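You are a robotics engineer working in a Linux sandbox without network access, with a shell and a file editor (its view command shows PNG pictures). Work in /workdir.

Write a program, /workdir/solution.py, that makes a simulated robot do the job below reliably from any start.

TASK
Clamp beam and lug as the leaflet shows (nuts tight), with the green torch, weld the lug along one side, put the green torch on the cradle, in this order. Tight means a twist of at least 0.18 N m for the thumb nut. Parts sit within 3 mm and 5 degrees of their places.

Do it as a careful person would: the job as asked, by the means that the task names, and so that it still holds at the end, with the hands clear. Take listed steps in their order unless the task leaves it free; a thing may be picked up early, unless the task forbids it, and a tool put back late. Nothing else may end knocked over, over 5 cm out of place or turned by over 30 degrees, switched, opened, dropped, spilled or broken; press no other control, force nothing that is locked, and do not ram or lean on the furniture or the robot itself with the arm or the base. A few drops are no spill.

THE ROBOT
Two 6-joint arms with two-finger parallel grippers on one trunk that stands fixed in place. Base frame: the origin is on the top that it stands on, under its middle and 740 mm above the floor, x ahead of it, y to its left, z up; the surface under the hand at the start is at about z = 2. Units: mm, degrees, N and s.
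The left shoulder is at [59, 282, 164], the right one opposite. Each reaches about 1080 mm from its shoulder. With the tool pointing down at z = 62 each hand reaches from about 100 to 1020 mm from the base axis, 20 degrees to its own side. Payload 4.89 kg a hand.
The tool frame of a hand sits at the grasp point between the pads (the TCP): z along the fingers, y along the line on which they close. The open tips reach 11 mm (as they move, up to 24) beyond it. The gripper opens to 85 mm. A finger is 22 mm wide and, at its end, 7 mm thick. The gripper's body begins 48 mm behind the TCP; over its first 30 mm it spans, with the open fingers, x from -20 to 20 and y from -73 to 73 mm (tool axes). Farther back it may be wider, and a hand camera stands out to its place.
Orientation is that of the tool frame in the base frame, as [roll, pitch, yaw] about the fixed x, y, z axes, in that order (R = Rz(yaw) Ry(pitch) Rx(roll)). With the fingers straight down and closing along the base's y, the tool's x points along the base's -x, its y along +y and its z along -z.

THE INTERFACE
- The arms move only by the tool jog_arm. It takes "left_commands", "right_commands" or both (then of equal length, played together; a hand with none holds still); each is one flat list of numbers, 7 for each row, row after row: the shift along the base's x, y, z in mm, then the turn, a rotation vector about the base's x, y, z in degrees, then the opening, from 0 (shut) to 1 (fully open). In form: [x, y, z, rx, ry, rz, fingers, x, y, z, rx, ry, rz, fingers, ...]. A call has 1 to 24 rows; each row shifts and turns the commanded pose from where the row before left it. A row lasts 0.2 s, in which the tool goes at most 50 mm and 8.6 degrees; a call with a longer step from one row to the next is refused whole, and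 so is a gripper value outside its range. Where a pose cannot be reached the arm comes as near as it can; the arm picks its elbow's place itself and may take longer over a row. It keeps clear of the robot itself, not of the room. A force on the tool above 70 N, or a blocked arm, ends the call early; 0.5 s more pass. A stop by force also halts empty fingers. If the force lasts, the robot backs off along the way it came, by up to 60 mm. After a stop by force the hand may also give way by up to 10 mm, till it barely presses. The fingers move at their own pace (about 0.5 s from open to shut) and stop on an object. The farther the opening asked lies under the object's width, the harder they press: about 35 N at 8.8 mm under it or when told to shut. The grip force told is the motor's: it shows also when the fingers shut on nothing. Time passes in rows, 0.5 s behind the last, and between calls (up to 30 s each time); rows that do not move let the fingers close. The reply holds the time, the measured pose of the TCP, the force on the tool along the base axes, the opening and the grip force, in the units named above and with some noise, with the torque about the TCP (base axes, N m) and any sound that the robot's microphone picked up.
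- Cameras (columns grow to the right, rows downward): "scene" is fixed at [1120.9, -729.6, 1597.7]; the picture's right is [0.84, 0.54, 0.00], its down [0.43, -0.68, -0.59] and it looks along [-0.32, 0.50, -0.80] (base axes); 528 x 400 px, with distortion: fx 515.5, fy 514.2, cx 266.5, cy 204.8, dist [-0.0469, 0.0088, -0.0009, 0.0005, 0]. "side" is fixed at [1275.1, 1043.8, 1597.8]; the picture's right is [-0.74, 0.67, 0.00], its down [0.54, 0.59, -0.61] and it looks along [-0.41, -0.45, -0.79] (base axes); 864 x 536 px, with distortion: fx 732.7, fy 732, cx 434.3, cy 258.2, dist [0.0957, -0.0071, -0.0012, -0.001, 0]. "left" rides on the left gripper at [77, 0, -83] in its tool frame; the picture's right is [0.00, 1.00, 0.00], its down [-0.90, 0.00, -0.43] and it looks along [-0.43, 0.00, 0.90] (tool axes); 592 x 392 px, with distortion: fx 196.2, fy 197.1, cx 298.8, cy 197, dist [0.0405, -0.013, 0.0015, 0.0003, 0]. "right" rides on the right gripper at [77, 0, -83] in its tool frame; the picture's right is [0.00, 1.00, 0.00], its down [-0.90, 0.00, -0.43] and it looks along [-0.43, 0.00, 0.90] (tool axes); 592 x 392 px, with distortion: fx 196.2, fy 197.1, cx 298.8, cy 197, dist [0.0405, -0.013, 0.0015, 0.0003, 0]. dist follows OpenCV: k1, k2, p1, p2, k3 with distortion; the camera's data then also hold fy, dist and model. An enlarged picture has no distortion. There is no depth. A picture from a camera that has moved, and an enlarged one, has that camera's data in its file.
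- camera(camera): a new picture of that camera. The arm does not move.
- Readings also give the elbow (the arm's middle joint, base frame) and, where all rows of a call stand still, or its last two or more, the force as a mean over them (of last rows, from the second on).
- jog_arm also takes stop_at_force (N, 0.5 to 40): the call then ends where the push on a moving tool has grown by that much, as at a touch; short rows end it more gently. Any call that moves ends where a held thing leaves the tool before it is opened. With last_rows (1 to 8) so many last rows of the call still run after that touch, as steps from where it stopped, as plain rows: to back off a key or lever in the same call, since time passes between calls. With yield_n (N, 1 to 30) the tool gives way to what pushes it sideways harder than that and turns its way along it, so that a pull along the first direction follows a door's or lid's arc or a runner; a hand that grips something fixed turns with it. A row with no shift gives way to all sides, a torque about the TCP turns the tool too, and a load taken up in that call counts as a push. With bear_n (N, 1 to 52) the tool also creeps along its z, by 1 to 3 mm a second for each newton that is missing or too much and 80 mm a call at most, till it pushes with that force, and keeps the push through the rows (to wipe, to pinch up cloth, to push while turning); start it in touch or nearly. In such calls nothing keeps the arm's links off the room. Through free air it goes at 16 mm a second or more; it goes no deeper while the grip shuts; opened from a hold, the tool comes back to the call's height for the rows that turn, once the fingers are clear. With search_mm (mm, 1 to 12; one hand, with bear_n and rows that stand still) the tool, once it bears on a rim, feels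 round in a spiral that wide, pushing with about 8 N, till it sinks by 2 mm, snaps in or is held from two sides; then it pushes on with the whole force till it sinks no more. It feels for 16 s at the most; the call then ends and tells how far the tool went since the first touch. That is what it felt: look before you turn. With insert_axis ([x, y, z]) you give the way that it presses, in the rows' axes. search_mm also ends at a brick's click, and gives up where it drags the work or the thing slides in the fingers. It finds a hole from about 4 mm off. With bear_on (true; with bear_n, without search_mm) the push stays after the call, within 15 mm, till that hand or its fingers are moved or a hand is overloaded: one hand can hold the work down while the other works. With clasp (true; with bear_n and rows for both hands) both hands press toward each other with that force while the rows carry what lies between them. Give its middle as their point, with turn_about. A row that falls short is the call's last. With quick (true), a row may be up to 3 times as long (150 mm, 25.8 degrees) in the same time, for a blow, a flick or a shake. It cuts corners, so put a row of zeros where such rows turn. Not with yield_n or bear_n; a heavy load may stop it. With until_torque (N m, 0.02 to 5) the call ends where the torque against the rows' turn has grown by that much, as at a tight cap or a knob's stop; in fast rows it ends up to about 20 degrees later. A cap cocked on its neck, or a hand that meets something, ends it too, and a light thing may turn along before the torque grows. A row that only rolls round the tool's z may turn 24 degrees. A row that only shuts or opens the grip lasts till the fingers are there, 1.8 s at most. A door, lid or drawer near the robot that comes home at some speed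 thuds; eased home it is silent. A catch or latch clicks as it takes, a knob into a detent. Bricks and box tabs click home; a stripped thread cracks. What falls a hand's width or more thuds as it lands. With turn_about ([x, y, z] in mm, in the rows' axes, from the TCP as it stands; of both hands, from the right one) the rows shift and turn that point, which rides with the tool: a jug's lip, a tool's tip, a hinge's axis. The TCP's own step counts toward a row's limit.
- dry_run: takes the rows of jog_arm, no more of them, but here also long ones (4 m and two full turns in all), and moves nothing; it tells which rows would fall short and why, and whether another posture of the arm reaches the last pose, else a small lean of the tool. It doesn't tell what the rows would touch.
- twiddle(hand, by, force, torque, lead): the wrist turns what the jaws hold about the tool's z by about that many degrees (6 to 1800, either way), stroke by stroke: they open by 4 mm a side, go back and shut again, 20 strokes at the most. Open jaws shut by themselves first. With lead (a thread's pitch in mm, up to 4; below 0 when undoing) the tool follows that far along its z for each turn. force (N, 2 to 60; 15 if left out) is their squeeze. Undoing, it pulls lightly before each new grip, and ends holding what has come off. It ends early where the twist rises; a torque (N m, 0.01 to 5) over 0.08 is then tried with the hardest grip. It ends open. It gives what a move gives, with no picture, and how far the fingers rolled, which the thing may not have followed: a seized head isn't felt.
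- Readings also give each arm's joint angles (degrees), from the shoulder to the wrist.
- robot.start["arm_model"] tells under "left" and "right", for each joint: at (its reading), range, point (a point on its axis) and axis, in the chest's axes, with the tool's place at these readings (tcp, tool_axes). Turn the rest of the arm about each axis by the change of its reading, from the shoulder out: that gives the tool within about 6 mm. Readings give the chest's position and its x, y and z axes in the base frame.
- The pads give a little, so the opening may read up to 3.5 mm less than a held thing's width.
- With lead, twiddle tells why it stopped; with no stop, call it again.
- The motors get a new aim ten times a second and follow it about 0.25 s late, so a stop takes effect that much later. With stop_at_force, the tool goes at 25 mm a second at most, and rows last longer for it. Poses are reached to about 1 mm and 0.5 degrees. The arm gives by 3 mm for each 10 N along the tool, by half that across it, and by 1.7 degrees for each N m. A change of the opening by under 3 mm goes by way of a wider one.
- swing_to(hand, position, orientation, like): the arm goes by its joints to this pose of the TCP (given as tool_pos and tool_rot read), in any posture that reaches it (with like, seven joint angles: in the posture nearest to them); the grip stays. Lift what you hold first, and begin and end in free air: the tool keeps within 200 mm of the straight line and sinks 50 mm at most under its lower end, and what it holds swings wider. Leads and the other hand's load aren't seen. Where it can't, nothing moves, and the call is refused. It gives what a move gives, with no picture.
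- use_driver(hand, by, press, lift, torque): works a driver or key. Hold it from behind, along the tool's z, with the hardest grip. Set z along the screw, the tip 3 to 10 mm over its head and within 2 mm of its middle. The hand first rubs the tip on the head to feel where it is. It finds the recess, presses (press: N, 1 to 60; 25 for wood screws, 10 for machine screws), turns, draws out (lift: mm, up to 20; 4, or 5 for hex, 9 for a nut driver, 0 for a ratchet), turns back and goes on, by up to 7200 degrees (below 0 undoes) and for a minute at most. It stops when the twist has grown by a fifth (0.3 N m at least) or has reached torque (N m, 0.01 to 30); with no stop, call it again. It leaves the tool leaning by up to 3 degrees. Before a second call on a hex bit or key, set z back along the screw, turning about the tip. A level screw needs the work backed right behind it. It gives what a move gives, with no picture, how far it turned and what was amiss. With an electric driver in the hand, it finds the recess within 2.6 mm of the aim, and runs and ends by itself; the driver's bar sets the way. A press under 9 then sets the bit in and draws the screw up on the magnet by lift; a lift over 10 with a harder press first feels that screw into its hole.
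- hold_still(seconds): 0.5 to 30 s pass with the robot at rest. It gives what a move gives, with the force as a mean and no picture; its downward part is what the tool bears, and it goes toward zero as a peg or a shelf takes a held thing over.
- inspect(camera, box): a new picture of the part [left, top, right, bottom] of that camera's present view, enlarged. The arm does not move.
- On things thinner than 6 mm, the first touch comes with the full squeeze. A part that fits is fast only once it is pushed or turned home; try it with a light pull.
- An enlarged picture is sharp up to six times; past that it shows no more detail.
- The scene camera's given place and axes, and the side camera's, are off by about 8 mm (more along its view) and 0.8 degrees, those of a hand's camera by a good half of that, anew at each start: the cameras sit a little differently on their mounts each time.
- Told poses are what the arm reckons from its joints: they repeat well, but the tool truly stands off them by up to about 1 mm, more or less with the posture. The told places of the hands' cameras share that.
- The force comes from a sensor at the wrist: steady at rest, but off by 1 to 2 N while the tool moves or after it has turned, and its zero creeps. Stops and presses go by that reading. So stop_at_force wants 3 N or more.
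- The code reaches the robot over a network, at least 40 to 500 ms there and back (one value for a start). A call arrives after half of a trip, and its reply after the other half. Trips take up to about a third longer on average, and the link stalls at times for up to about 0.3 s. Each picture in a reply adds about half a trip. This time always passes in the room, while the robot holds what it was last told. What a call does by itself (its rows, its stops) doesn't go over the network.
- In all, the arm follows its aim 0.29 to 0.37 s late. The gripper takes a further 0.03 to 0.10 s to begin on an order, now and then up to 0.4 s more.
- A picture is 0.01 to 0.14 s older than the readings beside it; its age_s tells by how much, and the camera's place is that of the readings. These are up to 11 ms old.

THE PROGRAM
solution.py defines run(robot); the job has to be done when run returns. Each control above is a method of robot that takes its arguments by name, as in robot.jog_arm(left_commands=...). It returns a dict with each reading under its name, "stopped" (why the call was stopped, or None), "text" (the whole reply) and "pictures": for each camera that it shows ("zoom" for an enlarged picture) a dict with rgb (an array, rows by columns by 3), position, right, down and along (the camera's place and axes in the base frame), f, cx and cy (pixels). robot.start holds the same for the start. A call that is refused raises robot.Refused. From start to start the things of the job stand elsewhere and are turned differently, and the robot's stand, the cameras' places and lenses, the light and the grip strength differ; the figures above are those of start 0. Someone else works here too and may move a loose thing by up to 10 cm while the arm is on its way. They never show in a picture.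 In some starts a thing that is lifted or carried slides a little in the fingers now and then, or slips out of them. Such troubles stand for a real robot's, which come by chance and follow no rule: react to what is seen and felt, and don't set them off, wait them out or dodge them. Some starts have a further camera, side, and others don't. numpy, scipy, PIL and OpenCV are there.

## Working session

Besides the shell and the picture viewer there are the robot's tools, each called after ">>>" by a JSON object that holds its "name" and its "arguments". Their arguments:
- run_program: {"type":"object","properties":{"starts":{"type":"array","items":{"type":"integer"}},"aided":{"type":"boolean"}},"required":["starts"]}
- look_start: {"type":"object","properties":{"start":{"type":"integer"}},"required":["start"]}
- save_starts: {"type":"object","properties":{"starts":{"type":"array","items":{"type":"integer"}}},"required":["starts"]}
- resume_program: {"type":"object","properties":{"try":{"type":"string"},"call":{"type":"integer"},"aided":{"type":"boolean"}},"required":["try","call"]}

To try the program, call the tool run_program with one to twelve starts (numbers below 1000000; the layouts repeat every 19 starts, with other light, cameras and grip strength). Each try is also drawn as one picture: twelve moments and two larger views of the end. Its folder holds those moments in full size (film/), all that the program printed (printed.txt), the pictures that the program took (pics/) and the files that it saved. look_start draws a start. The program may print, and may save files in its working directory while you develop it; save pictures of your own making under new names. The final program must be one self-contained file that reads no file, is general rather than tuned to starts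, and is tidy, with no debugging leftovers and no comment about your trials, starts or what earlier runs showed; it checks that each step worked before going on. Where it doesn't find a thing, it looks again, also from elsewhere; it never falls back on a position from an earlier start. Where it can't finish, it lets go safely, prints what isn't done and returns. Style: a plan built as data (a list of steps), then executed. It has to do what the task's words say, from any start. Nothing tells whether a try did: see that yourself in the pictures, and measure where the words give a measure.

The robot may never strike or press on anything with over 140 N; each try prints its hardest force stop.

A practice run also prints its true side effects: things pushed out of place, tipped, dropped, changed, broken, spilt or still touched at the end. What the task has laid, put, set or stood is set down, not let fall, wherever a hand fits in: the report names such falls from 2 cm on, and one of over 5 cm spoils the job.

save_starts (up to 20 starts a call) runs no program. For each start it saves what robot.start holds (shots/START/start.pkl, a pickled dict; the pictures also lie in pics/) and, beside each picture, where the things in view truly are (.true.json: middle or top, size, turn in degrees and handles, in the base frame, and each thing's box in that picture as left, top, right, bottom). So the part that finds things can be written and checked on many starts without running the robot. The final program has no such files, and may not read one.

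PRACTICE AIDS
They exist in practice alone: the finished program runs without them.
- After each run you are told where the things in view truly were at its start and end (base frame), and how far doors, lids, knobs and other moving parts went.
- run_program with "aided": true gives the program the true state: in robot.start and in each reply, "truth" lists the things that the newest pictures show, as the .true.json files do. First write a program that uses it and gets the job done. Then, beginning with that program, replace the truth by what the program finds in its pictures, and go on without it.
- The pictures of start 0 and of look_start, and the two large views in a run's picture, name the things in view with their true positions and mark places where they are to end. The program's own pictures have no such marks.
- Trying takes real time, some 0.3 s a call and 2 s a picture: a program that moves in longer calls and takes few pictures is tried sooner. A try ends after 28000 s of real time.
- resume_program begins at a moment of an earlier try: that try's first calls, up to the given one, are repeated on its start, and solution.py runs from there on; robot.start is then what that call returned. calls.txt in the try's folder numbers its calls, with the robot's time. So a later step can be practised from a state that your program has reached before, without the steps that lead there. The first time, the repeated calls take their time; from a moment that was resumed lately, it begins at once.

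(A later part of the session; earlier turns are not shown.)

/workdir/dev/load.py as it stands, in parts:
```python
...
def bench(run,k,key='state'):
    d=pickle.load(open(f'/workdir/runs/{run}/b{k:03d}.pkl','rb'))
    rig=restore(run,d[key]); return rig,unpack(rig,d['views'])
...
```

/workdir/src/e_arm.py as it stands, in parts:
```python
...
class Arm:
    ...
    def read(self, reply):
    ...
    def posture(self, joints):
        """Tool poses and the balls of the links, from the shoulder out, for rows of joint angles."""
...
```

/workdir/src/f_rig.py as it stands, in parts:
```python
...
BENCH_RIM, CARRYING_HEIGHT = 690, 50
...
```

```bash
cd /workdir && diff -r /tmp/src_v027 src | head -700
```

```text
diff -r /tmp/src_v027/a_geometry.py src/a_geometry.py
112c112
<     """A union of convex pieces, with sample points along the edges that a camera can see.
---
>     """A union of convex pieces, with sample points along the edges that a camera can see, and a few inside it.
135a136,137
>         lattice = self.middle + max(self.radius / 4, 12) * np.array(list(itertools.product(range(-3, 4), repeat=3)))
>         self.filling = lattice[self.distance(lattice) < 0]
diff -r /tmp/src_v027/b_models.py src/b_models.py
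13c13
< LUG_IN_HOLDER = pose([0, 0, 8])
---
> LUG_IN_HOLDER, LUG_SIDEWAYS_IN_HOLDER = pose([0, 0, 8]), pose([-33, 0, 40], spin(90 * Y))
diff -r /tmp/src_v027/d_search.py src/d_search.py
169c169,170
<     outline = np.vstack([piece for piece in solid.pieces if len(piece) <= 16] + [solid.spread(40)[0]]) - solid.middle
---
>     blocks = [piece for piece in solid.pieces if len(piece) <= 16]
>     outline = np.vstack([*blocks, solid.spread(40)[0], solid.filling]) - solid.middle
diff -r /tmp/src_v027/e_arm.py src/e_arm.py
32a33,38
> def placed(balls, frames):
>     moved = np.tile(balls, (len(frames), 1, 1))
>     moved[..., :3] = balls[:, :3] @ frames[:, :3, :3].transpose(0, 2, 1) + frames[:, None, :3, 3]
>     return moved
> 
> 
125,129c131,133
<             points = apply(held.pose, held.solid.points[::max(1, len(held.solid.points) // 150)])
<             hand = np.vstack([hand, np.pad(points, ((0, 0), (0, 1)))])
<         placed = np.tile(hand, (len(frames), 1, 1))
<         placed[..., :3] = hand[:, :3] @ frames[:, :3, :3].transpose(0, 2, 1) + frames[:, None, :3, 3]
<         return np.concatenate([links, placed], axis=1)
---
>             points = np.vstack([held.solid.points[::max(1, len(held.solid.points) // 150)], held.solid.filling])
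>             hand = np.vstack([hand, np.pad(apply(held.pose, points), ((0, 0), (0, 1)))])
>         return np.concatenate([links, placed(hand, frames)], axis=1)
diff -r /tmp/src_v027/f_rig.py src/f_rig.py
5a6
> BENCH_RIM, CARRYING_HEIGHT = 690, 50
52a54,77
> def fall_hazard(arm, postures):
>     """Grows with how long the held thing is carried, how high, and how near to the bench's rim."""
>     frames = arm.posture(filled_in(postures))[0] @ arm.grip
>     corners = frames[:, :3, :3] @ arm.held.solid.corners.T + frames[:, :3, 3:]
>     peril = np.maximum(corners[:, 2].min(1), CARRYING_HEIGHT) + np.maximum(corners[:, 0].mean(1) + 100 - BENCH_RIM, 0)
>     shifts = np.linalg.norm(np.diff(frames[:, :3, 3], axis=0), axis=1)
>     turns = np.linalg.norm(spin_of(frames[1:, :3, :3] @ frames[:-1, :3, :3].transpose(0, 2, 1)), axis=1)
>     return np.hypot(shifts / ROW_SHIFT, turns / ROW_TURN) @ (peril[1:] * peril[:-1])
> 
> 
> def low_way(arm, way, clear):
>     """Bends a way down and in from the rim, bit by bit, so that the held thing has nowhere far to fall."""
>     rng = np.random.default_rng(0)
>     way = [way[0], *np.vstack([np.linspace(a, b, 2 + 8 // len(way))[1:] for a, b in zip(way, way[1:])])]
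>     for reach in np.geomspace(50, 8, 700):
>         k = rng.integers(1, len(way) - 1)
>         frame, nudge = arm.posture(way[k])[0][0], reach * rng.normal(size=4)
>         bend = arm.joints_for(pose(frame[:3, 3] + nudge[:3], spin(nudge[3] / 2 * Z) @ frame[:3, :3]))[0]
>         legs = [way[k - 1], bend, way[k + 1]]
>         if arm.allows(bend) and fall_hazard(arm, legs) < fall_hazard(arm, way[k - 1:k + 2]) and clear(legs):
>             way[k] = bend
>     return way
> 
> 
154c179,180
<         return next(filter(clear, ways), None) or winding_way(*ends, clear)
---
>         way = next(filter(clear, ways), None) or winding_way(*ends, clear)
>         return low_way(arm, way, clear) if way and held and held.name != "torch" else way
216c242
<         for wanted_room, pace in ((22, 0.7 if arm.held else 1), (8, 0.3)):
---
>         for wanted_room, pace in ((22, 0.6 if arm.held else 1), (8, 0.3)):
diff -r /tmp/src_v027/h_grasps.py src/h_grasps.py
7,8c7
< STOP_COST, FAILURE_COST, MOST_LEAN, STOP_ROOM = 4, 3, 93, 10
< BENCH_RIM = 690
---
> STOP_COST, FAILURE_COST, MOST_LEAN, STOP_ROOM, TIPPING_ANGLE = 4, 3, 93, 10, 42
20c19
< @dataclass
---
> @dataclass(eq=False)
22c21,24
<     """Where a thing lies or may be put. lead_in is how far it goes down into what holds it there."""
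---
>     """Where a thing lies or may be put. lead_in is how far it goes down into what holds it there.
> 
>     A thing that is set down on an edge tips over into another place.
>     """
25a28
>     tips_into: "Place" = None
33c36
<     turns are those that leave it the same.
---
>     turns are those that leave it the same. From having one of tips_from down, it may be tipped onto its side.
38a42
>     tips_from: tuple = ()
62a67
> STRAP_BACK = (-4.6, 0, 8.9)
104c109,110
<            + grasps_at((38, 6 * side, 4), Z, 8, 10, side * np.arange(-130, -40, 20), 0.5, pointing=X)],
---
>            + grasps_at((38, 6 * side, 4), Z, 8, 10, side * np.arange(-130, -40, 20), 0.5, pointing=X)
>            + grasps_at((-6, 15 * side, -1), Z, 18, 8, side * np.arange(-130, -20, 20), 1.5, pointing=X)],
106c112,113
<         stops_at(BESIDE_PLATE, STRAP, ((1.7, 0, -10), (0.8, 10, 0.6), (0.8, -10, 0.6), (-4.6, 0, 8.9)))),
---
>         stops_at(BESIDE_PLATE, STRAP, ((1.7, 0, -10), (0.8, 10, 0.6), (0.8, -10, 0.6), STRAP_BACK)),
>         tips_from=(STRAP_BACK,)),
115c122,125
<         + grasps_at((0, 0, -3), Y, 29, 14, (155,), 0.5),
---
>         + grasps_at((0, 0, -3), Y, 29, 14, (155,), 0.5)
>         + grasps_at((0, 0, 17), Y, 29, 5, (65, 85), 2)
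>         + grasps_at((0, 0, 4), Y, 29, 5, (95, 115), 2)
>         + [grasp for y in (0, -8, 8) for grasp in grasps_at((0, y, 8.5), Z, NUT_HEIGHT, 2, (0,), 2, pointing=X)],
126c136,138
<         + grasps_at((18, 0, 14), Y, 6, 6, ALL_ROUND, 1),
---
>         + grasps_at((18, 0, 14), Y, 6, 6, ALL_ROUND, 1)
>         + [grasp for x, z, lean in ((0, 74, 0), (17, 67, 45), (24, 50, 90), (24, 30, 90), (23, 9, 135), (0, 8, 180))
>            for grasp in grasps_at((x, 0, z), Y, 6, 1, lean + np.array([-40, -20, 0, 20, 40]), 4)],
129c141
<         (np.eye(4), turn_by(180))),
---
>         (np.eye(4), turn_by(180)), (X, -X)),
249a262,268
> def on_edge(solid, stop, down):
>     """The place, half way from having this side down, from which a solid tips over into a stop."""
>     turn = stop.pose[:3, :3]
>     frame = pose(stop.pose[:3, 3], spin(TIPPING_ANGLE * unit(np.cross(turn @ down, -Z))) @ turn)
>     return Place(shifted(frame, -apply(frame, solid.corners)[:, 2].min() * Z), tips_into=stop)
> 
> 
258a278,279
>     on_its_side = [stop for stop in stops if abs(stop.pose[2, 1]) > 0.9]
>     stops += [on_edge(thing.solid, stop, down) for stop in on_its_side for down in KINDS[thing.name].tips_from]
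260c281,282
<         stops.append(Place(rig.one("holder").pose @ LUG_IN_HOLDER, 18))
---
>         stops += [Place(rig.one("holder").pose @ frame, 18)
>                   for frame in (LUG_IN_HOLDER, LUG_SIDEWAYS_IN_HOLDER, turn_by(180) @ LUG_SIDEWAYS_IN_HOLDER)]
274a297
>     ends = [places.index(place.tips_into or place) for place in places]
285c308
<             arrivals = costs[1:] + onward[1:, None]
---
>             arrivals = costs[1:] + onward[ends[1:], None]
294c317
<             at = route[-1][0]
---
>             at = ends[route[-1][0]]
311,312c334,341
< def shoving_poses(thing, way):
<     """The poses in which nearly shut fingers touch a thing low down, to slide it this way."""
---
> def shoving_poses(rig, thing, way):
>     """The poses in which nearly shut fingers touch a thing low down, and nothing else, to slide it this way."""
>     tools = np.array([station(thing.middle + aside * np.cross(Z, way), side + roll, lean * spin(side * Z) @ Y)
>                       for aside in (0, -8, 8) for lean in (5, 20, 35, 48, 60)
>                       for side in range(0, 360, 15) for roll in range(0, 360, 90)])
>     tools = tools @ pose((4 - tip_reach(SHOVING_OPENING)) * Z)
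>     hand = hand_balls(SHOVING_OPENING)
>     balls = placed(hand, tools)
315,324c344,350
<     balls, backs = hand_balls(SHOVING_OPENING), np.arange(thing.solid.radius + 40, 0, -1)
<     for lean, side, roll in itertools.product((5, 20, 35, 48, 60), range(0, 360, 15), range(0, 360, 90)):
<         tips = station(thing.middle, side + roll, lean * spin(side * Z) @ Y)
<         tool = tips @ pose((4 - tip_reach(SHOVING_OPENING)) * Z)
<         tool = shifted(tool, (tip_height - np.min(apply(tool, balls[:, :3])[:, 2] - balls[:, 3])) * Z)
<         placed = np.column_stack([apply(tool, balls[:, :3]), balls[:, 3]])
<         nearing = placed[placed[:, 3] < 6] - backs[:, None, None] * np.append(way, 0)
<         touching = room_around(nearing, [thing], 1, -np.inf).min(1) < 0
<         if touching.any():
<             yield shifted(tool, -backs[touching][0] * way)
---
>     shifts = np.tile(np.append(-(thing.solid.radius + 40) * way, 0), (len(tools), 1, 1))
>     shifts[:, 0, 2] = tip_height - np.min(balls[..., 2] - balls[..., 3], axis=1)
>     for _ in range(12):
>         ahead = room_around(balls[:, hand[:, 3] < 6] + shifts, [thing], 30, -np.inf).min(1)
>         shifts[:, 0, :3] += np.outer(ahead, way)
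>     tools[:, :3, 3] += shifts[:, 0, :3]
>     return tools[(ahead < 0.5) & (room_around(balls + shifts, rig.all_but(thing), 2).min(1) > 1)]
347a374,381
> def awkwardness(rig, thing):
>     """A cost for a part that cannot be taken yet. It grows where the part is hemmed in, or far from the plate."""
>     plate = rig.one("plate")
>     distance = plate.solid.distance(apply(inverse(plate.pose), thing.middle[None]))[0]
>     above = np.append(thing.middle, 0) + np.outer((20, 70), np.append(Z, 0))
>     return 70 + max(distance - 50, 0) / 2 - room_around(above, rig.all_but(thing), 80, -np.inf).mean() / 4
> 
> 
351,353c385,388
<     for way in circle(0 * Z, 1, Z, 12):
<         touches = list(itertools.product(rig.arms.values(), shoving_poses(thing, way)))
<         for length in itertools.takewhile(lambda length: can_slide(rig, thing, length * way), (14, 22, 50)):
---
>     for way in spin(np.outer(np.arange(0, 360, 22.5), Z)) @ rig.one("plate").pose[:3, 0]:
>         lengths = list(itertools.takewhile(lambda length: can_slide(rig, thing, length * way), (14, 24, 50, 90)))
>         touches = list(itertools.product(rig.arms.values(), shoving_poses(rig, thing, way))) if lengths else []
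>         for length in lengths:
359c394
<                 onward = transfer.cost if transfer else 40 + np.linalg.norm(thing.middle - rig.one("plate").middle) / 8
---
>                 onward = transfer.cost if transfer else awkwardness(rig, thing)
diff -r /tmp/src_v027/i_handling.py src/i_handling.py
216c216
<     for _ in range(6):
---
>     for _ in range(9):
```

```bash
cd /workdir && cat /tmp/f8.py && cat dev/build.py && cat src/i_handling.py
```

```text
exec(open('/workdir/dev/sim.py').read().split("if __name__")[0])
np.set_printoptions(precision=0,suppress=True,linewidth=220)
_low=low_way; ims=[]
def low_way(arm,way,clear):
    t=time.time(); w=_low(arm,way,clear); t=time.time()-t
    H=height_map(rig.all_but(arm.held),3); im=np.uint8(np.clip(40+H*1.3,0,255)); im=np.dstack([im]*3)[50:240,50:420].copy(); im=np.pad(im,((0,70),(0,0),(0,0)))
    for ww,col in ((way,(0,0,255)),(w,(0,255,0))):
        fr=arm.posture(filled_in(ww))[0]@arm.grip; c=fr[:,:3,:3]@arm.held.solid.corners.T+fr[:,:3,3:]
        p=(c.mean(2)[:,:2]-BENCH[0])/3-50; cv2.polylines(im,[np.int32(p[:,::-1])],False,col,1,cv2.LINE_AA)
        T=np.cumsum([0]+[max(gap(a,b)/np.array([45,7.5]))/3 for a,b in zip(fr,fr[1:])])
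        cv2.polylines(im,[np.int32(np.column_stack([T*18,259-c[:,2].min(1)/3.5]))],False,col,1,cv2.LINE_AA)
    cv2.putText(im,f'{arm.held.name} {fall_hazard(arm,w)/fall_hazard(arm,way):.2f} {t:.0f}s',(230,255),0,0.5,(0,255,255),1); ims.append(im)
    return w
for run in sys.argv[1:]:
    rig=state(run,1)
    for name in ('shoe','shoe','beam','strap','strap','nut','nut','lug'): play(rig,name)
while len(ims)%4: ims.append(ims[0]*0)
cv2.imwrite('/workdir/dev/t.png',np.vstack([np.hstack(ims[i:i+4]) for i in range(0,len(ims),4)]))
"""build.py [tail.py ...]: concatenates src/*.py and the given dev tails into solution.py"""
import sys,glob
text=''.join(open(f).read() for f in sorted(glob.glob('/workdir/src/*.py')))
for f in sys.argv[1:]:
    text+='\n\n'+(open(f).read() if f.endswith('.py') else f+'\n')
open('/workdir/solution.py','w').write(text)
compile(text,'solution.py','exec')
print(len(text.split('\n')),'lines')


# ---------------------------------------------------------------- taking things and putting them down

FIXTURES = ("plate", "board", "holder", "cradle")
SIGNS = ("card", "leaflet")
CLOSE_PLAY = (3, 3, 3, 2, 2, 2)
CLOSE_VIEW_PLAY = (0.7, 0.7, 0.7, 0.08, 0.08, 0.08)
SLIDE = (13, 0, 13, 0, 20, 0)
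HOVER, OVERTRAVEL = 8, 2.5


def measure(rig, thing, guess=lambda views: ()):
    """Fits a thing to close pictures, among the things that stand fast. Tells whether the pictures bear it out."""
    rig.call("hold_still", seconds=0.5)
    views, others = rig.views_of(thing), rig.all_but(thing)
    landmarks = [other for other in others if other.name in FIXTURES or other in rig.fitted]
    freedom = np.array([1, 1, 1, 0, 0, 0] if thing.name == "nut" else [1] * 6) + 1e-4
    best, found = PLAUSIBLE, None
    for retry in (False, True):
        seen = thing.at(thing.pose)
        if retry:
            guesses = itertools.chain([thing.pose], guess(views))
            seen.pose = best_fit(views, thing, guesses, freedom * FREE, others, CLEAR)[1]
        for view in views:
            view.mounted(rig.mounts[view.camera])
        fit(views, {seen: freedom * CLOSE_PLAY}, landmarks, others, (2.5, 2, 1.5, 1, 0.7), CLOSE_VIEW_PLAY)
        score = support(views, seen, others)[0]
        if score > best:
            best, found = score + 0.05, seen.pose
        if score > CLEAR:
            break
    if found is not None:
        thing.pose = found
    return found is not None


def measure_grip(rig, arm):
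    """Finds out how the held thing sits in the fingers. Gives by how many mm or degrees that has changed."""
    thing, before = arm.held, arm.grip
    seen = measure(rig, thing, lambda views: shaken_guesses(views, thing, arm.pose, SLIDE, rig.all_but(thing)))
    rig.check_hold(arm)
    if not seen:
        raise Trouble(f"the {thing.name} cannot be made out in the fingers")
    arm.grip = inverse(arm.pose) @ thing.pose
    return max(gap(before, arm.grip))


def check_signs(rig):
    """Takes pictures of the bench with the arms out of the way, and notes where the signs now stand."""
    views = overview(rig)
    for sign in [thing for thing in rig.things if thing.name in SIGNS]:
        if support(views, sign, rig.things, 1.5)[0] < SURE:
            find(rig, views, sign)
    return views


def check_bench(rig):
    """Makes sure that the loose things are where they were, and finds those that are not."""
    views = check_signs(rig)
    for thing in rig.all_but(*rig.fitted):
        score, count = support(views, thing, rig.things, 1.5)
        if thing.name in PARTS and count > 40 and score < 0.3:
            rig.unsettled.setdefault(thing, thing.middle[None])
    for thing, trail in rig.unsettled.items():
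        below = trail[:1] * [1, 1, 0.5]
        views += [rig.look(camera, below[0], thing.solid.radius + 90)
                  for camera in rig.finders if rig.finder(camera).shows(below).all()]
    find_all(rig, views, list(rig.unsettled))


def take(rig, arm, thing, grasp, stance):
    rig.park(rig.other(arm))
    rig.set_fingers(arm, stance.opening)
    thing.pose = stance.place.pose
    rig.failures.append((arm, thing.pose @ grasp.pose))
    rig.travel(arm, arm.joints_for(thing.pose @ grasp.pose @ APPROACH)[0])
    rig.unsettled[thing] = thing.middle[None]
    upside_down = [thing.pose @ pose(21 * Z, spin(180 * X))] if thing.name == "nut" else []
    if not measure(rig, thing, lambda views: upside_down) or max(gap(thing.pose, stance.place.pose)) > 8:
        rig.failures.pop()
        raise Trouble(f"the {thing.name} is not where it was")

    tool = thing.pose @ grasp.pose
    rig.move(arm, tool @ APPROACH)
    arm.way_out = [arm.pose]
    if rig.feel_to(arm, tool, 8, 20) > 2.5:
        raise Trouble(f"the fingers met something on their way to the {thing.name}")
    rig.set_fingers(arm, 0)
    if not -4.5 < arm.opening - grasp.width < 2.5 or arm.opening < 1.5:
        raise Trouble(f"the fingers missed the {thing.name}")

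    rig.failures.pop()
    arm.held, arm.grip, arm.held_width = thing, inverse(grasp.pose), arm.opening
    arm.held_from, arm.way_out = replace(stance, place=replace(stance.place, pose=thing.pose)), []
    rig.move(arm, shifted(arm.pose, stance.lift), 0.15)
    measure_grip(rig, arm)


def line_up(rig, arm, place):
    """Brings the held thing to a pose, looking and correcting."""
    for tolerance in (0.5, 0.6, 0.8, 1, 1.5):
        rig.move(arm, place @ inverse(arm.grip), 0.2)
        if measure_grip(rig, arm) < tolerance:
            return
    raise Trouble(f"the {arm.held.name} does not keep its place in the fingers")


def lower(rig, arm, place):
    """Carries the held thing over a place, and lets it down till it is felt to rest there."""
    hover = shifted(place.pose, (place.lead_in + HOVER) * Z)
    rig.travel(arm, arm.joints_for(shifted(hover, 25 * Z) @ inverse(arm.grip))[0])
    measure_grip(rig, arm)
    for aside in (0 * X, 0 * X, X, -X, Y, -Y):
        line_up(rig, arm, shifted(hover, aside))
        goal = shifted(place.pose, aside) @ inverse(arm.grip)
        rig.move(arm, shifted(goal, (place.lead_in + 5) * Z))
        if rig.feel_to(arm, shifted(goal, -OVERTRAVEL * Z), 8, 8) < OVERTRAVEL + (2 if place.is_seat else 6):
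            return
        rig.move(arm, shifted(goal, (place.lead_in + HOVER) * Z), 0.1)
        measure_grip(rig, arm)
    raise Trouble(f"the {arm.held.name} does not go down into its place")


def let_go(rig, arm, opening):
    """Opens the fingers that far, and farther where there is room, and draws them back."""
    arm.held, arm.way_out = None, [arm.pose @ APPROACH]
    joints = arm.joints_for(in_steps([arm.pose, *arm.way_out]))
    wider = [wide for wide in np.minimum(opening + np.array([12, 25, 45]), FULL_OPENING)
             if rig.room(arm, joints, wide)[1].min() > 5]
    rig.set_fingers(arm, max([opening, *wider]))
    withdraw(rig, arm)


def withdraw(rig, arm):
    if arm.way_out:
        rig.follow(arm, arm.way_out, 0.25)
        arm.way_out = []


def screw_on(rig, arm):
    """Runs the nut down from the top of its stud, and tightens it."""
    if angle_between(arm.pose[:3, 2], -Z) > 5:
        raise Trouble("the nut has turned in the fingers")
    arm.held, arm.way_out = None, [arm.pose @ APPROACH]
    for _ in range(4):
        reply = rig.call("twiddle", hand=arm.side, by=1800, force=15, torque=0.3, lead=THREAD_PITCH)
        arm.aim, arm.asked_opening = arm.pose, arm.opening
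        if "rose to the torque" in reply["text"]:
            return
    raise Trouble("the nut does not get tight")


def put(rig, arm, stance):
    thing, place = arm.held, stance.place.pose
    try:
        lower(rig, arm, stance.place)
    except Trouble:
        if arm.held:
            rig.failures.append((arm, place @ inverse(arm.grip)))
        raise
    if thing.name == "nut" and stance.place.is_seat:
        screw_on(rig, arm)
        place = thing.pose = shifted(place, (POST_TOP + STRAP_THICKNESS - STUD_TOP) * Z)
    let_go(rig, arm, stance.opening)
    if not stance.place.is_seat:
        return
    if not measure(rig, thing):
        raise Trouble(f"the {thing.name} is not where it was put")
    del rig.unsettled[thing]
    distance, angle = gap(thing.pose, place)
    if distance > 2.2 or angle > 3.5:
        raise Trouble(f"the {thing.name} sits {distance:.1f} mm and {angle:.1f} degrees off its place")


def put_back(rig, arm):
    """Sets the held thing down where it came from, by feel alone if it cannot be lined up."""
    place = arm.held_from.place
    try:
        lower(rig, arm, place)
    except Trouble:
        if not arm.held:
            raise
        goal = place.pose @ inverse(arm.grip)
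        rig.travel(arm, arm.joints_for(shifted(goal, (place.lead_in + 30) * Z))[0])
        rig.feel_to(arm, goal, 5, 12)
    let_go(rig, arm, arm.held_from.opening)


def free_hands(rig):
    """Puts back what the hands hold, and draws them away."""
    for arm in (rig.arms["right"], rig.arms["left"]):
        if arm.held:
            put_back(rig, arm)
        elif arm.way_out:
            rig.set_fingers(arm, max(arm.asked_opening, arm.opening + 12 * (arm.squeeze > 3)))
            withdraw(rig, arm)
        rig.park(arm)


def push(rig, arm, frames, opening):
    """Slides a thing with the finger tips. The poses are: above, before it, touching, at the end, off it, above."""
    rig.set_fingers(arm, opening)
    rig.failures.append((arm, frames[2]))
    rig.travel(arm, arm.joints_for(frames[0])[0])
    arm.way_out = frames[:1]
    if rig.feel_to(arm, frames[1], 8, 20) < 3:
        for frame in frames[2:4]:
            rig.feel_to(arm, frame, 12, 18)
        arm.way_out = [arm.pose @ inverse(frames[3]) @ frame for frame in frames[4:]]
    withdraw(rig, arm)


def fit_part(rig, name):
    """Brings a loose part to its seat. If need be it is first shoved clear, or put down for a change of grip."""
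    for _ in range(9):
        check_bench(rig)
        loose = [thing for thing in rig.all_but(*rig.fitted) if thing.name == name]
        transfer = choose_transfer(rig, loose)
        if not transfer:
            arm, frames = choose_shove(rig, loose[0])
            rig.unsettled[loose[0]] = loose[0].middle[None]
            push(rig, arm, frames, SHOVING_OPENING)
            continue
        take(rig, transfer.arm, transfer.thing, transfer.grasp, transfer.take)
        put(rig, transfer.arm, transfer.leave)
        if transfer.leave.place.is_seat:
            if name == "shoe":
                transfer.thing.pose = transfer.leave.place.pose
            rig.fitted.append(transfer.thing)
            return
    raise DeadEnd(f"the {name} does not come to lie so that it can be fitted")
```

```bash
cd /workdir && cat src/h_grasps.py src/k_plan.py
```

```text
# ---------------------------------------------------------------- choosing arm, grasp and place

APPROACH = pose(-70 * Z)
ALL_ROUND = range(-180, 180, 15)
STOP_COST, FAILURE_COST, MOST_LEAN, STOP_ROOM, TIPPING_ANGLE = 4, 3, 93, 10, 42


@dataclass
class Grasp:
    """The tool's pose in the thing's frame. Only a precise grasp is good for fitting the thing into its seat."""
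    pose: np.ndarray
    width: float
    cost: float
    precise: bool


@dataclass(eq=False)
class Place:
    """Where a thing lies or may be put. lead_in is how far it goes down into what holds it there.

    A thing that is set down on an edge tips over into another place.
    """
    pose: np.ndarray
    lead_in: float = 0
    is_seat: bool = False
    tips_into: "Place" = None


@dataclass
class Kind:
    """How a part is handled.

    Its seat, and the stops where it is put down for a change of grip, are given in the plate's frame.
    turns are those that leave it the same. From having one of tips_from down, it may be tipped onto its side.
    """
    grasps: list
    seat: Place
    stops: list
    turns: tuple = (np.eye(4),)
    tips_from: tuple = ()


def grasps_at(point, closing, width, depth, leans, cost=0.0, precise=False, pointing=-Z):
    """Grasps with the tips so deep past a point, leaning about the closing line, with the camera on either side."""
    grasps = []
    for lean, side in itertools.product(leans, (closing, -closing)):
        along = spin(lean * closing) @ pointing
        axes = np.column_stack([np.cross(side, along), side, along])
        grasps.append(Grasp(pose(point + (depth - tip_reach(width)) * along, axes), width, cost, precise))
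    return grasps


def either_way(*leans):
    return sorted({sign * lean for lean in leans for sign in (1, -1)})


def stops_at(spots, solid, downs, yaws=range(0, 360, 45)):
    return [Place(pose(spot) @ turn_by(yaw) @ rest)
            for rest in [resting(solid, down) for down in downs] for spot in spots for yaw in yaws]


BEAM_TOP = PLATE_TOP + POST_TOP
ON_PLATE = [(x, 0, PLATE_TOP) for x in (-100, 0, 100)]
BESIDE_PLATE = [(x, y, 0) for x in (-170, -85, 0, 85, 170) for y in (-170, 170)]
STRAP_BACK = (-4.6, 0, 8.9)
OUTER_HOLES = [(x, y, PLATE_TOP) for x in (-150, 0, 150) for y in (-75, 75)]
KINDS = {
    "shoe": Kind(
        grasps_at((-18, 0, 66), Y, 30, 16, either_way(0, 15, 30), 0, True)
        + grasps_at((-13, 0, 62), Y, 30, 14, (35, 45, 55), 0.1, True)
        + grasps_at((-18, 0, 62), Y, 30, 14, (-45, -60), 0.1, True)
        + grasps_at((-18.4, 0, 68), X, 34.8, 16, either_way(0, 20), 0.3, True)
        + grasps_at((-18.4, 0, 66), X, 34.8, 8, either_way(35, 45, 55), 0.5, True)
        + grasps_at((-13, 0, 56), Y, 30, 12, (70, 90, 105), 0.2)
        + grasps_at((-16, 0, 74), Y, 30, 10, ALL_ROUND, 0.6)
        + grasps_at((-18.4, 0, 55), X, 34.8, 7, ALL_ROUND, 0.6)
        + grasps_at((-18.4, 0, 74), X, 34.8, 1, ALL_ROUND, 1.2)
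        + grasps_at((12, 0, 16), Y, 68, 10, ALL_ROUND, 0.5)
        + grasps_at((14, 0, 5), Z, 10, 8, either_way(0, 18), 0.6, pointing=-X)
        + [grasp for side in (1, -1) for grasp in
           grasps_at((19, 29 * side, 15), Z, 30, 4, side * np.arange(20, 130, 15), 1, pointing=-X)
           + grasps_at((-24, 27 * side, 5), Z, 10, 6, side * np.arange(60, 170, 15), 1, pointing=-X)],
        Place(pose([-100, 0, PLATE_TOP]), PIN_LENGTH),
        stops_at(ON_PLATE + BESIDE_PLATE, SHOE, (-X, (9, 0, 4), (-1.3, 9.6, 2.3), (-1.3, -9.6, 2.3)))),
    "beam": Kind(
        grasps_at((0, 0, 77), Y, 46, 25, (0, 15, 30), 0, True)
        + grasps_at((0, 0, 77), Y, 46, 16, (40, 50), 0.5, True)
        + grasps_at((25, 0, 77), Y, 46, 20, either_way(0, 20, 40), 2)
        + grasps_at((0, 0, 40), Z, 80, 5, (0, 15, 30), 0.5, pointing=-Y)
        + grasps_at((0, 0, 40), Z, 80, -5, (40, 50), 0.5, pointing=-Y)
        + grasps_at((0, 13, 77.5), Z, 5, 8, (0,), 3, pointing=-Y)
        + grasps_at((0, 13, 77.5), Z, 5, 4, (30,), 3, pointing=-Y),
        Place(pose((PLATE_TOP + SHOE_FLOOR) * Z), 80),
        stops_at(BESIDE_PLATE + ON_PLATE[1:2], BEAM, (-Z, Y, X), range(0, 180, 30)),
        tuple(pose(40 * Z, spin(180 * axis)) @ pose(-40 * Z) for axis in (0 * X, X, Y, Z))),
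    "strap": Kind(
        grasps_at((0, 0, 3), Y, 41, 9, (0,), 0, True)
        + grasps_at((0, 0, 3), Y, 41, 7, either_way(10), 0.1, True)
        + grasps_at((0, 0, 3), Y, 41, 5, either_way(25), 0.8, True)
        + grasps_at((72, 0, 38), Y, 22, 14, either_way(0, 20, 40), 0.5)
        + grasps_at((74, 0, 41), Y, 22, 4, ALL_ROUND, 0.9)
        + grasps_at((0, 0, -1), Y, 41, 5, ALL_ROUND, 1.2)
        + grasps_at((38, 0, 4), Y, 31, 6, ALL_ROUND, 0.9)
        + [grasp for side in (1, -1) for grasp in
           grasps_at((79.5, -7 * side, 41), X, 37, 7, side * np.arange(30, 160, 15), 1)
           + grasps_at((67, -4 * side, 21), X, 12, 7, (90 * side,), 1)
           + grasps_at((38, 6 * side, 4), Z, 8, 10, side * np.arange(-130, -40, 20), 0.5, pointing=X)
           + grasps_at((-6, 15 * side, -1), Z, 18, 8, side * np.arange(-130, -20, 20), 1.5, pointing=X)],
        Place(pose([STUD_X - 100, 0, BEAM_TOP]), STUD_TOP - POST_TOP),
        stops_at(BESIDE_PLATE, STRAP, ((1.7, 0, -10), (0.8, 10, 0.6), (0.8, -10, 0.6), STRAP_BACK)),
        tips_from=(STRAP_BACK,)),
    "nut": Kind(
        grasps_at((0, 0, 10.5), Y, 29, 6, (0,), 0, True)[:1]
        + grasps_at((0, 0, 20), Y, 29, 14, (15, 25, 35), 0.5)
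        + grasps_at((0, 0, 18.5), Y, 29, 11.3, (45,), 0.5)
        + grasps_at((0, 0, 13), Y, 29, 5, (25, 35), 2.5)
        + grasps_at((0, 0, 14), Y, 29, 6.5, (45,), 2)
        + grasps_at((0, 0, 10.5), Y, 29, 5, (70, 90, 110, 180), 0.5)
        + grasps_at((0, 0, 2.5), Y, 29, 7, (135,), 0.5)
        + grasps_at((0, 0, -3), Y, 29, 14, (155,), 0.5)
        + grasps_at((0, 0, 17), Y, 29, 5, (65, 85), 2)
        + grasps_at((0, 0, 4), Y, 29, 5, (95, 115), 2)
        + [grasp for y in (0, -8, 8) for grasp in grasps_at((0, y, 8.5), Z, NUT_HEIGHT, 2, (0,), 2, pointing=X)],
        Place(pose([STUD_X - 100, 0, PLATE_TOP + STUD_TOP])),
        stops_at(BESIDE_PLATE, NUT, (-Z, Z), (0,)) + stops_at(OUTER_HOLES, NUT, (X,)),
        tuple(turn_by(yaw) for yaw in range(0, 360, 10))),
    "lug": Kind(
        grasps_at((0, 0, 68), Y, 6, 16, either_way(0, 15, 30, 42), 0, True)
        + grasps_at((0, 0, 26), X, 64, -8.6, (45,), 1)
        + grasps_at((0, 0, 34), X, 64, -4.4, (60,), 1)
        + grasps_at((0, 0, 38), X, 64, 1.7, (90,), 1)
        + grasps_at((0, 0, 42), X, 64, -4.4, (120,), 1)
        + grasps_at((20, 0, 50), Y, 6, 6, ALL_ROUND, 1)
        + grasps_at((18, 0, 14), Y, 6, 6, ALL_ROUND, 1)
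        + [grasp for x, z, lean in ((0, 74, 0), (17, 67, 45), (24, 50, 90), (24, 30, 90), (23, 9, 135), (0, 8, 180))
           for grasp in grasps_at((x, 0, z), Y, 6, 1, lean + np.array([-40, -20, 0, 20, 40]), 4)],
        Place(pose(BEAM_TOP * Z), FORK_TOP),
        stops_at(BESIDE_PLATE, LUG, (Y,)),
        (np.eye(4), turn_by(180)), (X, -X)),
    "torch": Kind(
        grasps_at((-88, 0, 0), Y, 30.2, 14, (-26,), 0, True)[1:]
        + grasps_at((-75, 0, 0), Y, 30.2, 10, either_way(0, 20, 40), 0.5, True)
        + grasps_at((-75, 0, 0), Z, 32.2, 6, ALL_ROUND, 1, True, Y),
        Place(TORCH_IN_CRADLE, 20),
        []),
}


@dataclass
class Stance:
    """A hand at a thing, where the thing is or where it is to go."""
    cost: float
    place: Place = None
    opening: float = 0
    lift: np.ndarray = None


@dataclass
class Transfer:
    arm: Arm
    thing: Thing
    grasp: Grasp
    take: Stance
    leave: Stance
    cost: float


def crowding(room, least, ample):
    """A cost that grows from nothing where there is ample room to no end where there is too little."""
    return np.inf if room < least else 3 * (max(ample - room, 0) / (ample - least)) ** 2


def lean_cost(tools):
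    lean = np.degrees(np.arccos(np.clip(-tools[..., 2, 2], -1, 1)))
    return np.where(lean > MOST_LEAN, np.inf, (lean / 45) ** 2 + np.maximum(lean - 60, 0) / 6)


def failure_cost(rig, arm, tool):
    """A pose is shunned where something went wrong before, most of all with the same arm, turned the same way."""
    gaps = [(*gap(tool, failed), arm is other) for other, failed in rig.failures]
    return sum(FAILURE_COST * (1 if same and angle < 20 else 0.6) for distance, angle, same in gaps if distance < 18)


def hiding_cost(rig, tool):
    """A small thing in the fingers is made out best with a fixed camera opposite the hand's own."""
    eyes = np.array([view.told[:3, 3] for camera, view in rig.finders.items() if camera not in rig.arms])
    return 0.4 * (1 + np.min(unit((eyes - tool[:3, 3]) * [1, 1, 0]) @ tool[:3, 0]))


def shoulder_push(rig, arm, joints):
    """How far the shoulder would shove a sign in these postures."""
    return -room_around(arm.posture(joints)[1][:, :Arm.SHOULDER_BALLS], rig.things, 0).min()


def way_cost(rig, arm, thing, frames, opening, held=None):
    """What it costs to take the hand, open so far or with the thing in it, through these poses."""
    joints = arm.joints_for(frames)
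    if not arm.allows(joints).all() or np.ptp(joints[:, 5]) > 90:
        return np.inf
    links, hand, load = rig.room(arm, joints, opening, held, rig.all_but(thing), REST_JOINTS)
    return (crowding(links.min(), 2, 22) + crowding(hand.min(), 1, 7) + crowding(load[1:].min(), -3, 2)
            + 0.3 * (joints[0, 5] / 170) ** 2 + shoulder_push(rig, arm, joints) / 30)


def fits_round(solid, grasp, opening):
    """Whether the hand, open so far, gets into a grasp without touching the thing itself."""
    balls = hand_balls(opening)
    return all(np.all(solid.distance(apply(grasp.pose, balls[:, :3] - back * Z)) > balls[:, 3] + 1.5)
               for back in (0, 10, 22, 36))


def best_stance(rig, arm, thing, place, grasp):
    held = thing.at(inverse(grasp.pose))
    openings = [opening for opening in np.minimum(grasp.width + np.array([18, 10]), FULL_OPENING)
                if fits_round(thing.solid, grasp, opening)]
    best = Stance(np.inf)
    for turn in KINDS[thing.name].turns:
        tool = place.pose @ turn @ grasp.pose
        if lean_cost(tool) >= best.cost or not openings:
            continue
        way_in = [tool, blend(tool, tool @ APPROACH, 0.3), tool @ APPROACH]
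        going_in = [way_cost(rig, arm, thing, way_in, opening) + 0.3 * k for k, opening in enumerate(openings)]
        if min(going_in) >= best.cost:
            continue
        lifts = [(place.lead_in + 40) * Z]
        if place.pose is thing.pose:
            lifts.append(10 * Z - 50 * unit(tool[:3, 2] * [1, 1, 0.2]))
        going_out = [way_cost(rig, arm, thing, [shifted(tool, share * lift) for share in (0, 0.3, 0.6, 1)],
                              grasp.width, held) + 3 * k for k, lift in enumerate(lifts)]
        cost = lean_cost(tool) + max(min(going_in), min(going_out)) + failure_cost(rig, arm, tool)
        if thing.name == "nut" and place.is_seat:
            cost += hiding_cost(rig, tool)
        if cost < best.cost:
            best = Stance(cost, replace(place, pose=place.pose @ turn), openings[np.argmin(going_in)],
                          lifts[np.argmin(going_out)])
    return best


def least_costs(arm, kind, places):
    """What a stance costs at the least, for each place and grasp."""
    frames = np.array([place.pose for place in places])[:, None] @ np.array(kind.turns)
    costs = []
    for grasp in kind.grasps:
        tools, balls = frames @ grasp.pose, hand_balls(grasp.width)
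        above_bench = (tools[..., 2, :3] @ balls[:, :3].T - balls[:, 3]).min(2) + tools[..., 2, 3] > 1
        in_reach = arm.allows(arm.joints_for(tools)).reshape(above_bench.shape)
        costs.append(np.where(above_bench & in_reach, lean_cost(tools), np.inf).min(1))
    return np.transpose(costs)


def free_seats(rig, name):
    seat = KINDS[name].seat
    if name == "torch":
        return [Place(rig.homes[name], seat.lead_in, True)]
    frames = [rig.one("plate").pose @ turn_by(yaw) @ seat.pose for yaw in (0, 180)]
    return [Place(frame, seat.lead_in, True) for frame in frames
            if not any(thing.name == name and gap(thing.pose, frame)[0] < 30 for thing in rig.fitted)]


def on_edge(solid, stop, down):
    """The place, half way from having this side down, from which a solid tips over into a stop."""
    turn = stop.pose[:3, :3]
    frame = pose(stop.pose[:3, 3], spin(TIPPING_ANGLE * unit(np.cross(turn @ down, -Z))) @ turn)
    return Place(shifted(frame, -apply(frame, solid.corners)[:, 2].min() * Z), tips_into=stop)


def free_stops(rig, thing):
    plate = rig.one("plate")
    points = np.pad(thing.solid.points[::4], ((0, 0), (0, 1)), constant_values=1)
    stops = []
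    for stop in KINDS[thing.name].stops:
        balls = points @ (plate.pose @ stop.pose).T - [0, 0, 0, 1]
        if room_around(balls, rig.all_but(thing, plate), floor=-np.inf).min() > STOP_ROOM \
                and room_around(balls + [0, 0, 2 * STOP_ROOM, 0], [plate]).min() > STOP_ROOM:
            stops.append(Place(plate.pose @ stop.pose))
    on_its_side = [stop for stop in stops if abs(stop.pose[2, 1]) > 0.9]
    stops += [on_edge(thing.solid, stop, down) for stop in on_its_side for down in KINDS[thing.name].tips_from]
    if thing.name == "lug":
        stops += [Place(rig.one("holder").pose @ frame, 18)
                  for frame in (LUG_IN_HOLDER, LUG_SIDEWAYS_IN_HOLDER, turn_by(180) @ LUG_SIDEWAYS_IN_HOLDER)]
    return stops


def first_transfer(rig, thing, known):
    """The first leg of the cheapest route to a seat, by way of up to three stops.

    Stances are worked out in full only as they come up on the route that looks best.
    Those at the stops and seats are kept in known.
    """
    kind = KINDS[thing.name]
    seats = free_seats(rig, thing.name)
    at_seat = any(np.linalg.norm(thing.at(seat.pose).middle - thing.middle) < 60 for seat in seats)
    places = [Place(thing.pose, kind.seat.lead_in if at_seat else 15), *seats, *free_stops(rig, thing)]
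    is_seat = np.array([place.is_seat for place in places])
    ends = [places.index(place.tips_into or place) for place in places]
    holds = list(itertools.product(rig.arms.values(), kind.grasps))
    costs = np.hstack([least_costs(arm, kind, places) for arm in rig.arms.values()])
    costs += [grasp.cost / 2 + 0.3 for _, grasp in holds]
    costs[np.ix_(is_seat, [not grasp.precise for _, grasp in holds])] = np.inf
    stances = dict(known)
    while True:
        for (at, hold), stance in stances.items():
            costs[at, hold] = stance.cost + holds[hold][1].cost / 2
        onward = np.where(is_seat, 0, np.inf)
        for _ in range(4):
            arrivals = costs[1:] + onward[ends[1:], None]
            legs = costs + arrivals.min(0)
            onward = np.where(is_seat, 0, STOP_COST + legs.min(1))
        if onward[0] == np.inf:
            return None
        route, at = [], 0
        while not is_seat[at]:
            hold = legs[at].argmin()
            route += [(at, hold), (1 + arrivals[:, hold].argmin(), hold)]
            at = ends[route[-1][0]]
        rough = [key for key in route if key not in stances]
        if not rough:
            arm, grasp = holds[route[0][1]]
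            return Transfer(arm, thing, grasp, stances[route[0]], stances[route[1]], onward[0] - STOP_COST)
        at, hold = rough[0]
        arm, grasp = holds[hold]
        stances[at, hold] = best_stance(rig, arm, thing, places[at], grasp)
        if at:
            known[at, hold] = stances[at, hold]


def choose_transfer(rig, things):
    options = [first_transfer(rig, thing, {}) for thing in things]
    return min(filter(None, options), key=lambda option: option.cost, default=None)


def shoving_poses(rig, thing, way):
    """The poses in which nearly shut fingers touch a thing low down, and nothing else, to slide it this way."""
    tools = np.array([station(thing.middle + aside * np.cross(Z, way), side + roll, lean * spin(side * Z) @ Y)
                      for aside in (0, -8, 8) for lean in (5, 20, 35, 48, 60)
                      for side in range(0, 360, 15) for roll in range(0, 360, 90)])
    tools = tools @ pose((4 - tip_reach(SHOVING_OPENING)) * Z)
    hand = hand_balls(SHOVING_OPENING)
    balls = placed(hand, tools)
    heights = apply(thing.pose, thing.solid.corners)[:, 2]
    tip_height = heights.min() + np.clip(0.4 * np.ptp(heights), 3, 7)
    shifts = np.tile(np.append(-(thing.solid.radius + 40) * way, 0), (len(tools), 1, 1))
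    shifts[:, 0, 2] = tip_height - np.min(balls[..., 2] - balls[..., 3], axis=1)
    for _ in range(12):
        ahead = room_around(balls[:, hand[:, 3] < 6] + shifts, [thing], 30, -np.inf).min(1)
        shifts[:, 0, :3] += np.outer(ahead, way)
    tools[:, :3, 3] += shifts[:, 0, :3]
    return tools[(ahead < 0.5) & (room_around(balls + shifts, rig.all_but(thing), 2).min(1) > 1)]


def shoving_way(touch, way, length):
    frames = [shifted(touch, along * way) for along in (-7, 0, length, length - 4)]
    return [frames[0] @ APPROACH, *frames, frames[-1] @ APPROACH]


def shove_cost(rig, arm, thing, frames):
    if way_cost(rig, arm, thing, frames[1:4:2], SHOVING_OPENING) == np.inf:
        return np.inf
    return (way_cost(rig, arm, None, in_steps(frames[:2], 24), SHOVING_OPENING)
            + way_cost(rig, arm, thing, in_steps(frames[2:]), SHOVING_OPENING)
            + lean_cost(frames[0]) + failure_cost(rig, arm, frames[2]))


def can_slide(rig, thing, shift):
    """Whether a thing would meet nothing on its way, and still have something to lie on at the end."""
    outline = np.pad(apply(thing.pose, thing.solid.points) + 3 * Z, ((0, 0), (0, 1)))
    room = room_around(outline + np.linspace(0, 1, 7)[:, None, None] * np.append(shift, 0), rig.all_but(thing)).min(1)
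    on_bench = thing.middle[0] + shift[0] <= max(thing.middle[0], BENCH_RIM)
    return on_bench and room.min() > min(room[0], 1) - 1 and room[-1] < max(room[0], 3) + 2


def awkwardness(rig, thing):
    """A cost for a part that cannot be taken yet. It grows where the part is hemmed in, or far from the plate."""
    plate = rig.one("plate")
    distance = plate.solid.distance(apply(inverse(plate.pose), thing.middle[None]))[0]
    above = np.append(thing.middle, 0) + np.outer((20, 70), np.append(Z, 0))
    return 70 + max(distance - 50, 0) / 2 - room_around(above, rig.all_but(thing), 80, -np.inf).mean() / 4


def choose_shove(rig, thing):
    """The arm and the way for a shove that leaves a hemmed-in part where it is easiest to take."""
    options, known, lying = [], {}, thing.pose
    for way in spin(np.outer(np.arange(0, 360, 22.5), Z)) @ rig.one("plate").pose[:3, 0]:
        lengths = list(itertools.takewhile(lambda length: can_slide(rig, thing, length * way), (14, 24, 50, 90)))
        touches = list(itertools.product(rig.arms.values(), shoving_poses(rig, thing, way))) if lengths else []
        for length in lengths:
            costs = [shove_cost(rig, arm, thing, shoving_way(touch, way, length)) for arm, touch in touches]
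            touches = [touches[k] for k in np.argsort(costs)[:20] if costs[k] < np.inf]
            for arm, touch in touches[:1]:
                thing.pose = shifted(lying, length * way)
                transfer = first_transfer(rig, thing, known)
                onward = transfer.cost if transfer else awkwardness(rig, thing)
                thing.pose = lying
                options.append((min(costs) + onward, arm, shoving_way(touch, way, length)))
    if not options:
        raise DeadEnd(f"no hand can get at the {thing.name} as it lies")
    return min(options, key=lambda option: option[0])[1:]


# ---------------------------------------------------------------- the plan

ATTEMPTS, DEAD_ENDS = 8, 2


@dataclass
class Step:
    """A step that tidies up is taken even where an earlier step has failed."""
    title: str
    action: object
    arguments: tuple = ()
    tidies_up: bool = False


PLAN = [
    Step("look the bench over", survey),
    Step("stand the first shoe in its ringed holes", fit_part, ("shoe",)),
    Step("stand the second shoe in its ringed holes", fit_part, ("shoe",)),
    Step("lay the beam into the shoes", fit_part, ("beam",)),
    Step("put the first strap on its stud", fit_part, ("strap",)),
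    Step("put the second strap on its stud", fit_part, ("strap",)),
    Step("screw the first nut tight", fit_part, ("nut",)),
    Step("screw the second nut tight", fit_part, ("nut",)),
    Step("set the lug into the forks", fit_part, ("lug",)),
    Step("weld the lug along one side", weld),
    Step("put the torch on its cradle", hang_up_torch),
    Step("leave the card and the leaflet where they stood", restore_signs, tidies_up=True),
    Step("take the hands away", free_hands, tidies_up=True),
]


def carry_out(rig, step):
    troubles = []
    while len(troubles) < ATTEMPTS and sum(isinstance(trouble, DeadEnd) for trouble in troubles) < DEAD_ENDS:
        try:
            if troubles or step.tidies_up:
                free_hands(rig)
            step.action(rig, *step.arguments)
            return True
        except (Trouble, rig.robot.Refused) as trouble:
            print(f"{step.title}: {trouble}")
            troubles.append(trouble)
    return False


def run(robot):
    rig, not_done = Rig(robot), []
    for step in PLAN:
        if (not_done and not step.tidies_up) or not carry_out(rig, step):
            not_done.append(step.title)
    if not_done:
        print("Not done: " + "; ".join(not_done))
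```

```bash
cd /workdir && python - <<'E'
import re
p='src/f_rig.py'; s=open(p).read()
s=s.replace("BENCH_RIM, CARRYING_HEIGHT = 690, 50\n","BENCH_RIM, CARRYING_LANE, CARRYING_HEIGHT = 690, (400, 590), 50\n")
s=s.replace('''    """Grows with how long the held thing is carried, how high, and how near to the bench's rim."""''','''    """Grows with how long the held thing is carried, how high, and how far from the middle lane of the bench."""''')
s=s.replace('''    peril = np.maximum(corners[:, 2].min(1), CARRYING_HEIGHT) + np.maximum(corners[:, 0].mean(1) + 100 - BENCH_RIM, 0)
''','''    ahead, heights = corners[:, 0].mean(1), corners[:, 2].min(1)
    peril = np.maximum(heights, CARRYING_HEIGHT) + np.abs(ahead - np.clip(ahead, *CARRYING_LANE))
''')
s=s.replace('''        frame, nudge = arm.posture(way[k])[0][0], reach * rng.normal(size=4)
''','''        straightened = way[k] + rng.uniform() * ((way[k - 1] + way[k + 1]) / 2 - way[k])
        frame, nudge = arm.posture(straightened)[0][0], reach * rng.normal(size=4)
''')
s=s.replace("np.geomspace(50, 8, 700)","np.geomspace(50, 3, 800)")
open(p,'w').write(s)
E
ls runs | tail -30; time python /tmp/f8.py 030_start142 030_start145
```

```text
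026_start118
026_start119
026_start120
026_start121
026_start122
026_start123
026_start124
026_start125
027_start126
027_start127
027_start128
027_start129
027_start130
027_start131
027_start132
027_start133
027_start134
027_start135
027_start136
027_start137
028_start127
029_start127
030_start138
030_start139
030_start140
030_start141
030_start142
030_start143
030_start144
030_start145
real	1m44.409s
user	2m17.903s
sys	0m1.322s
```

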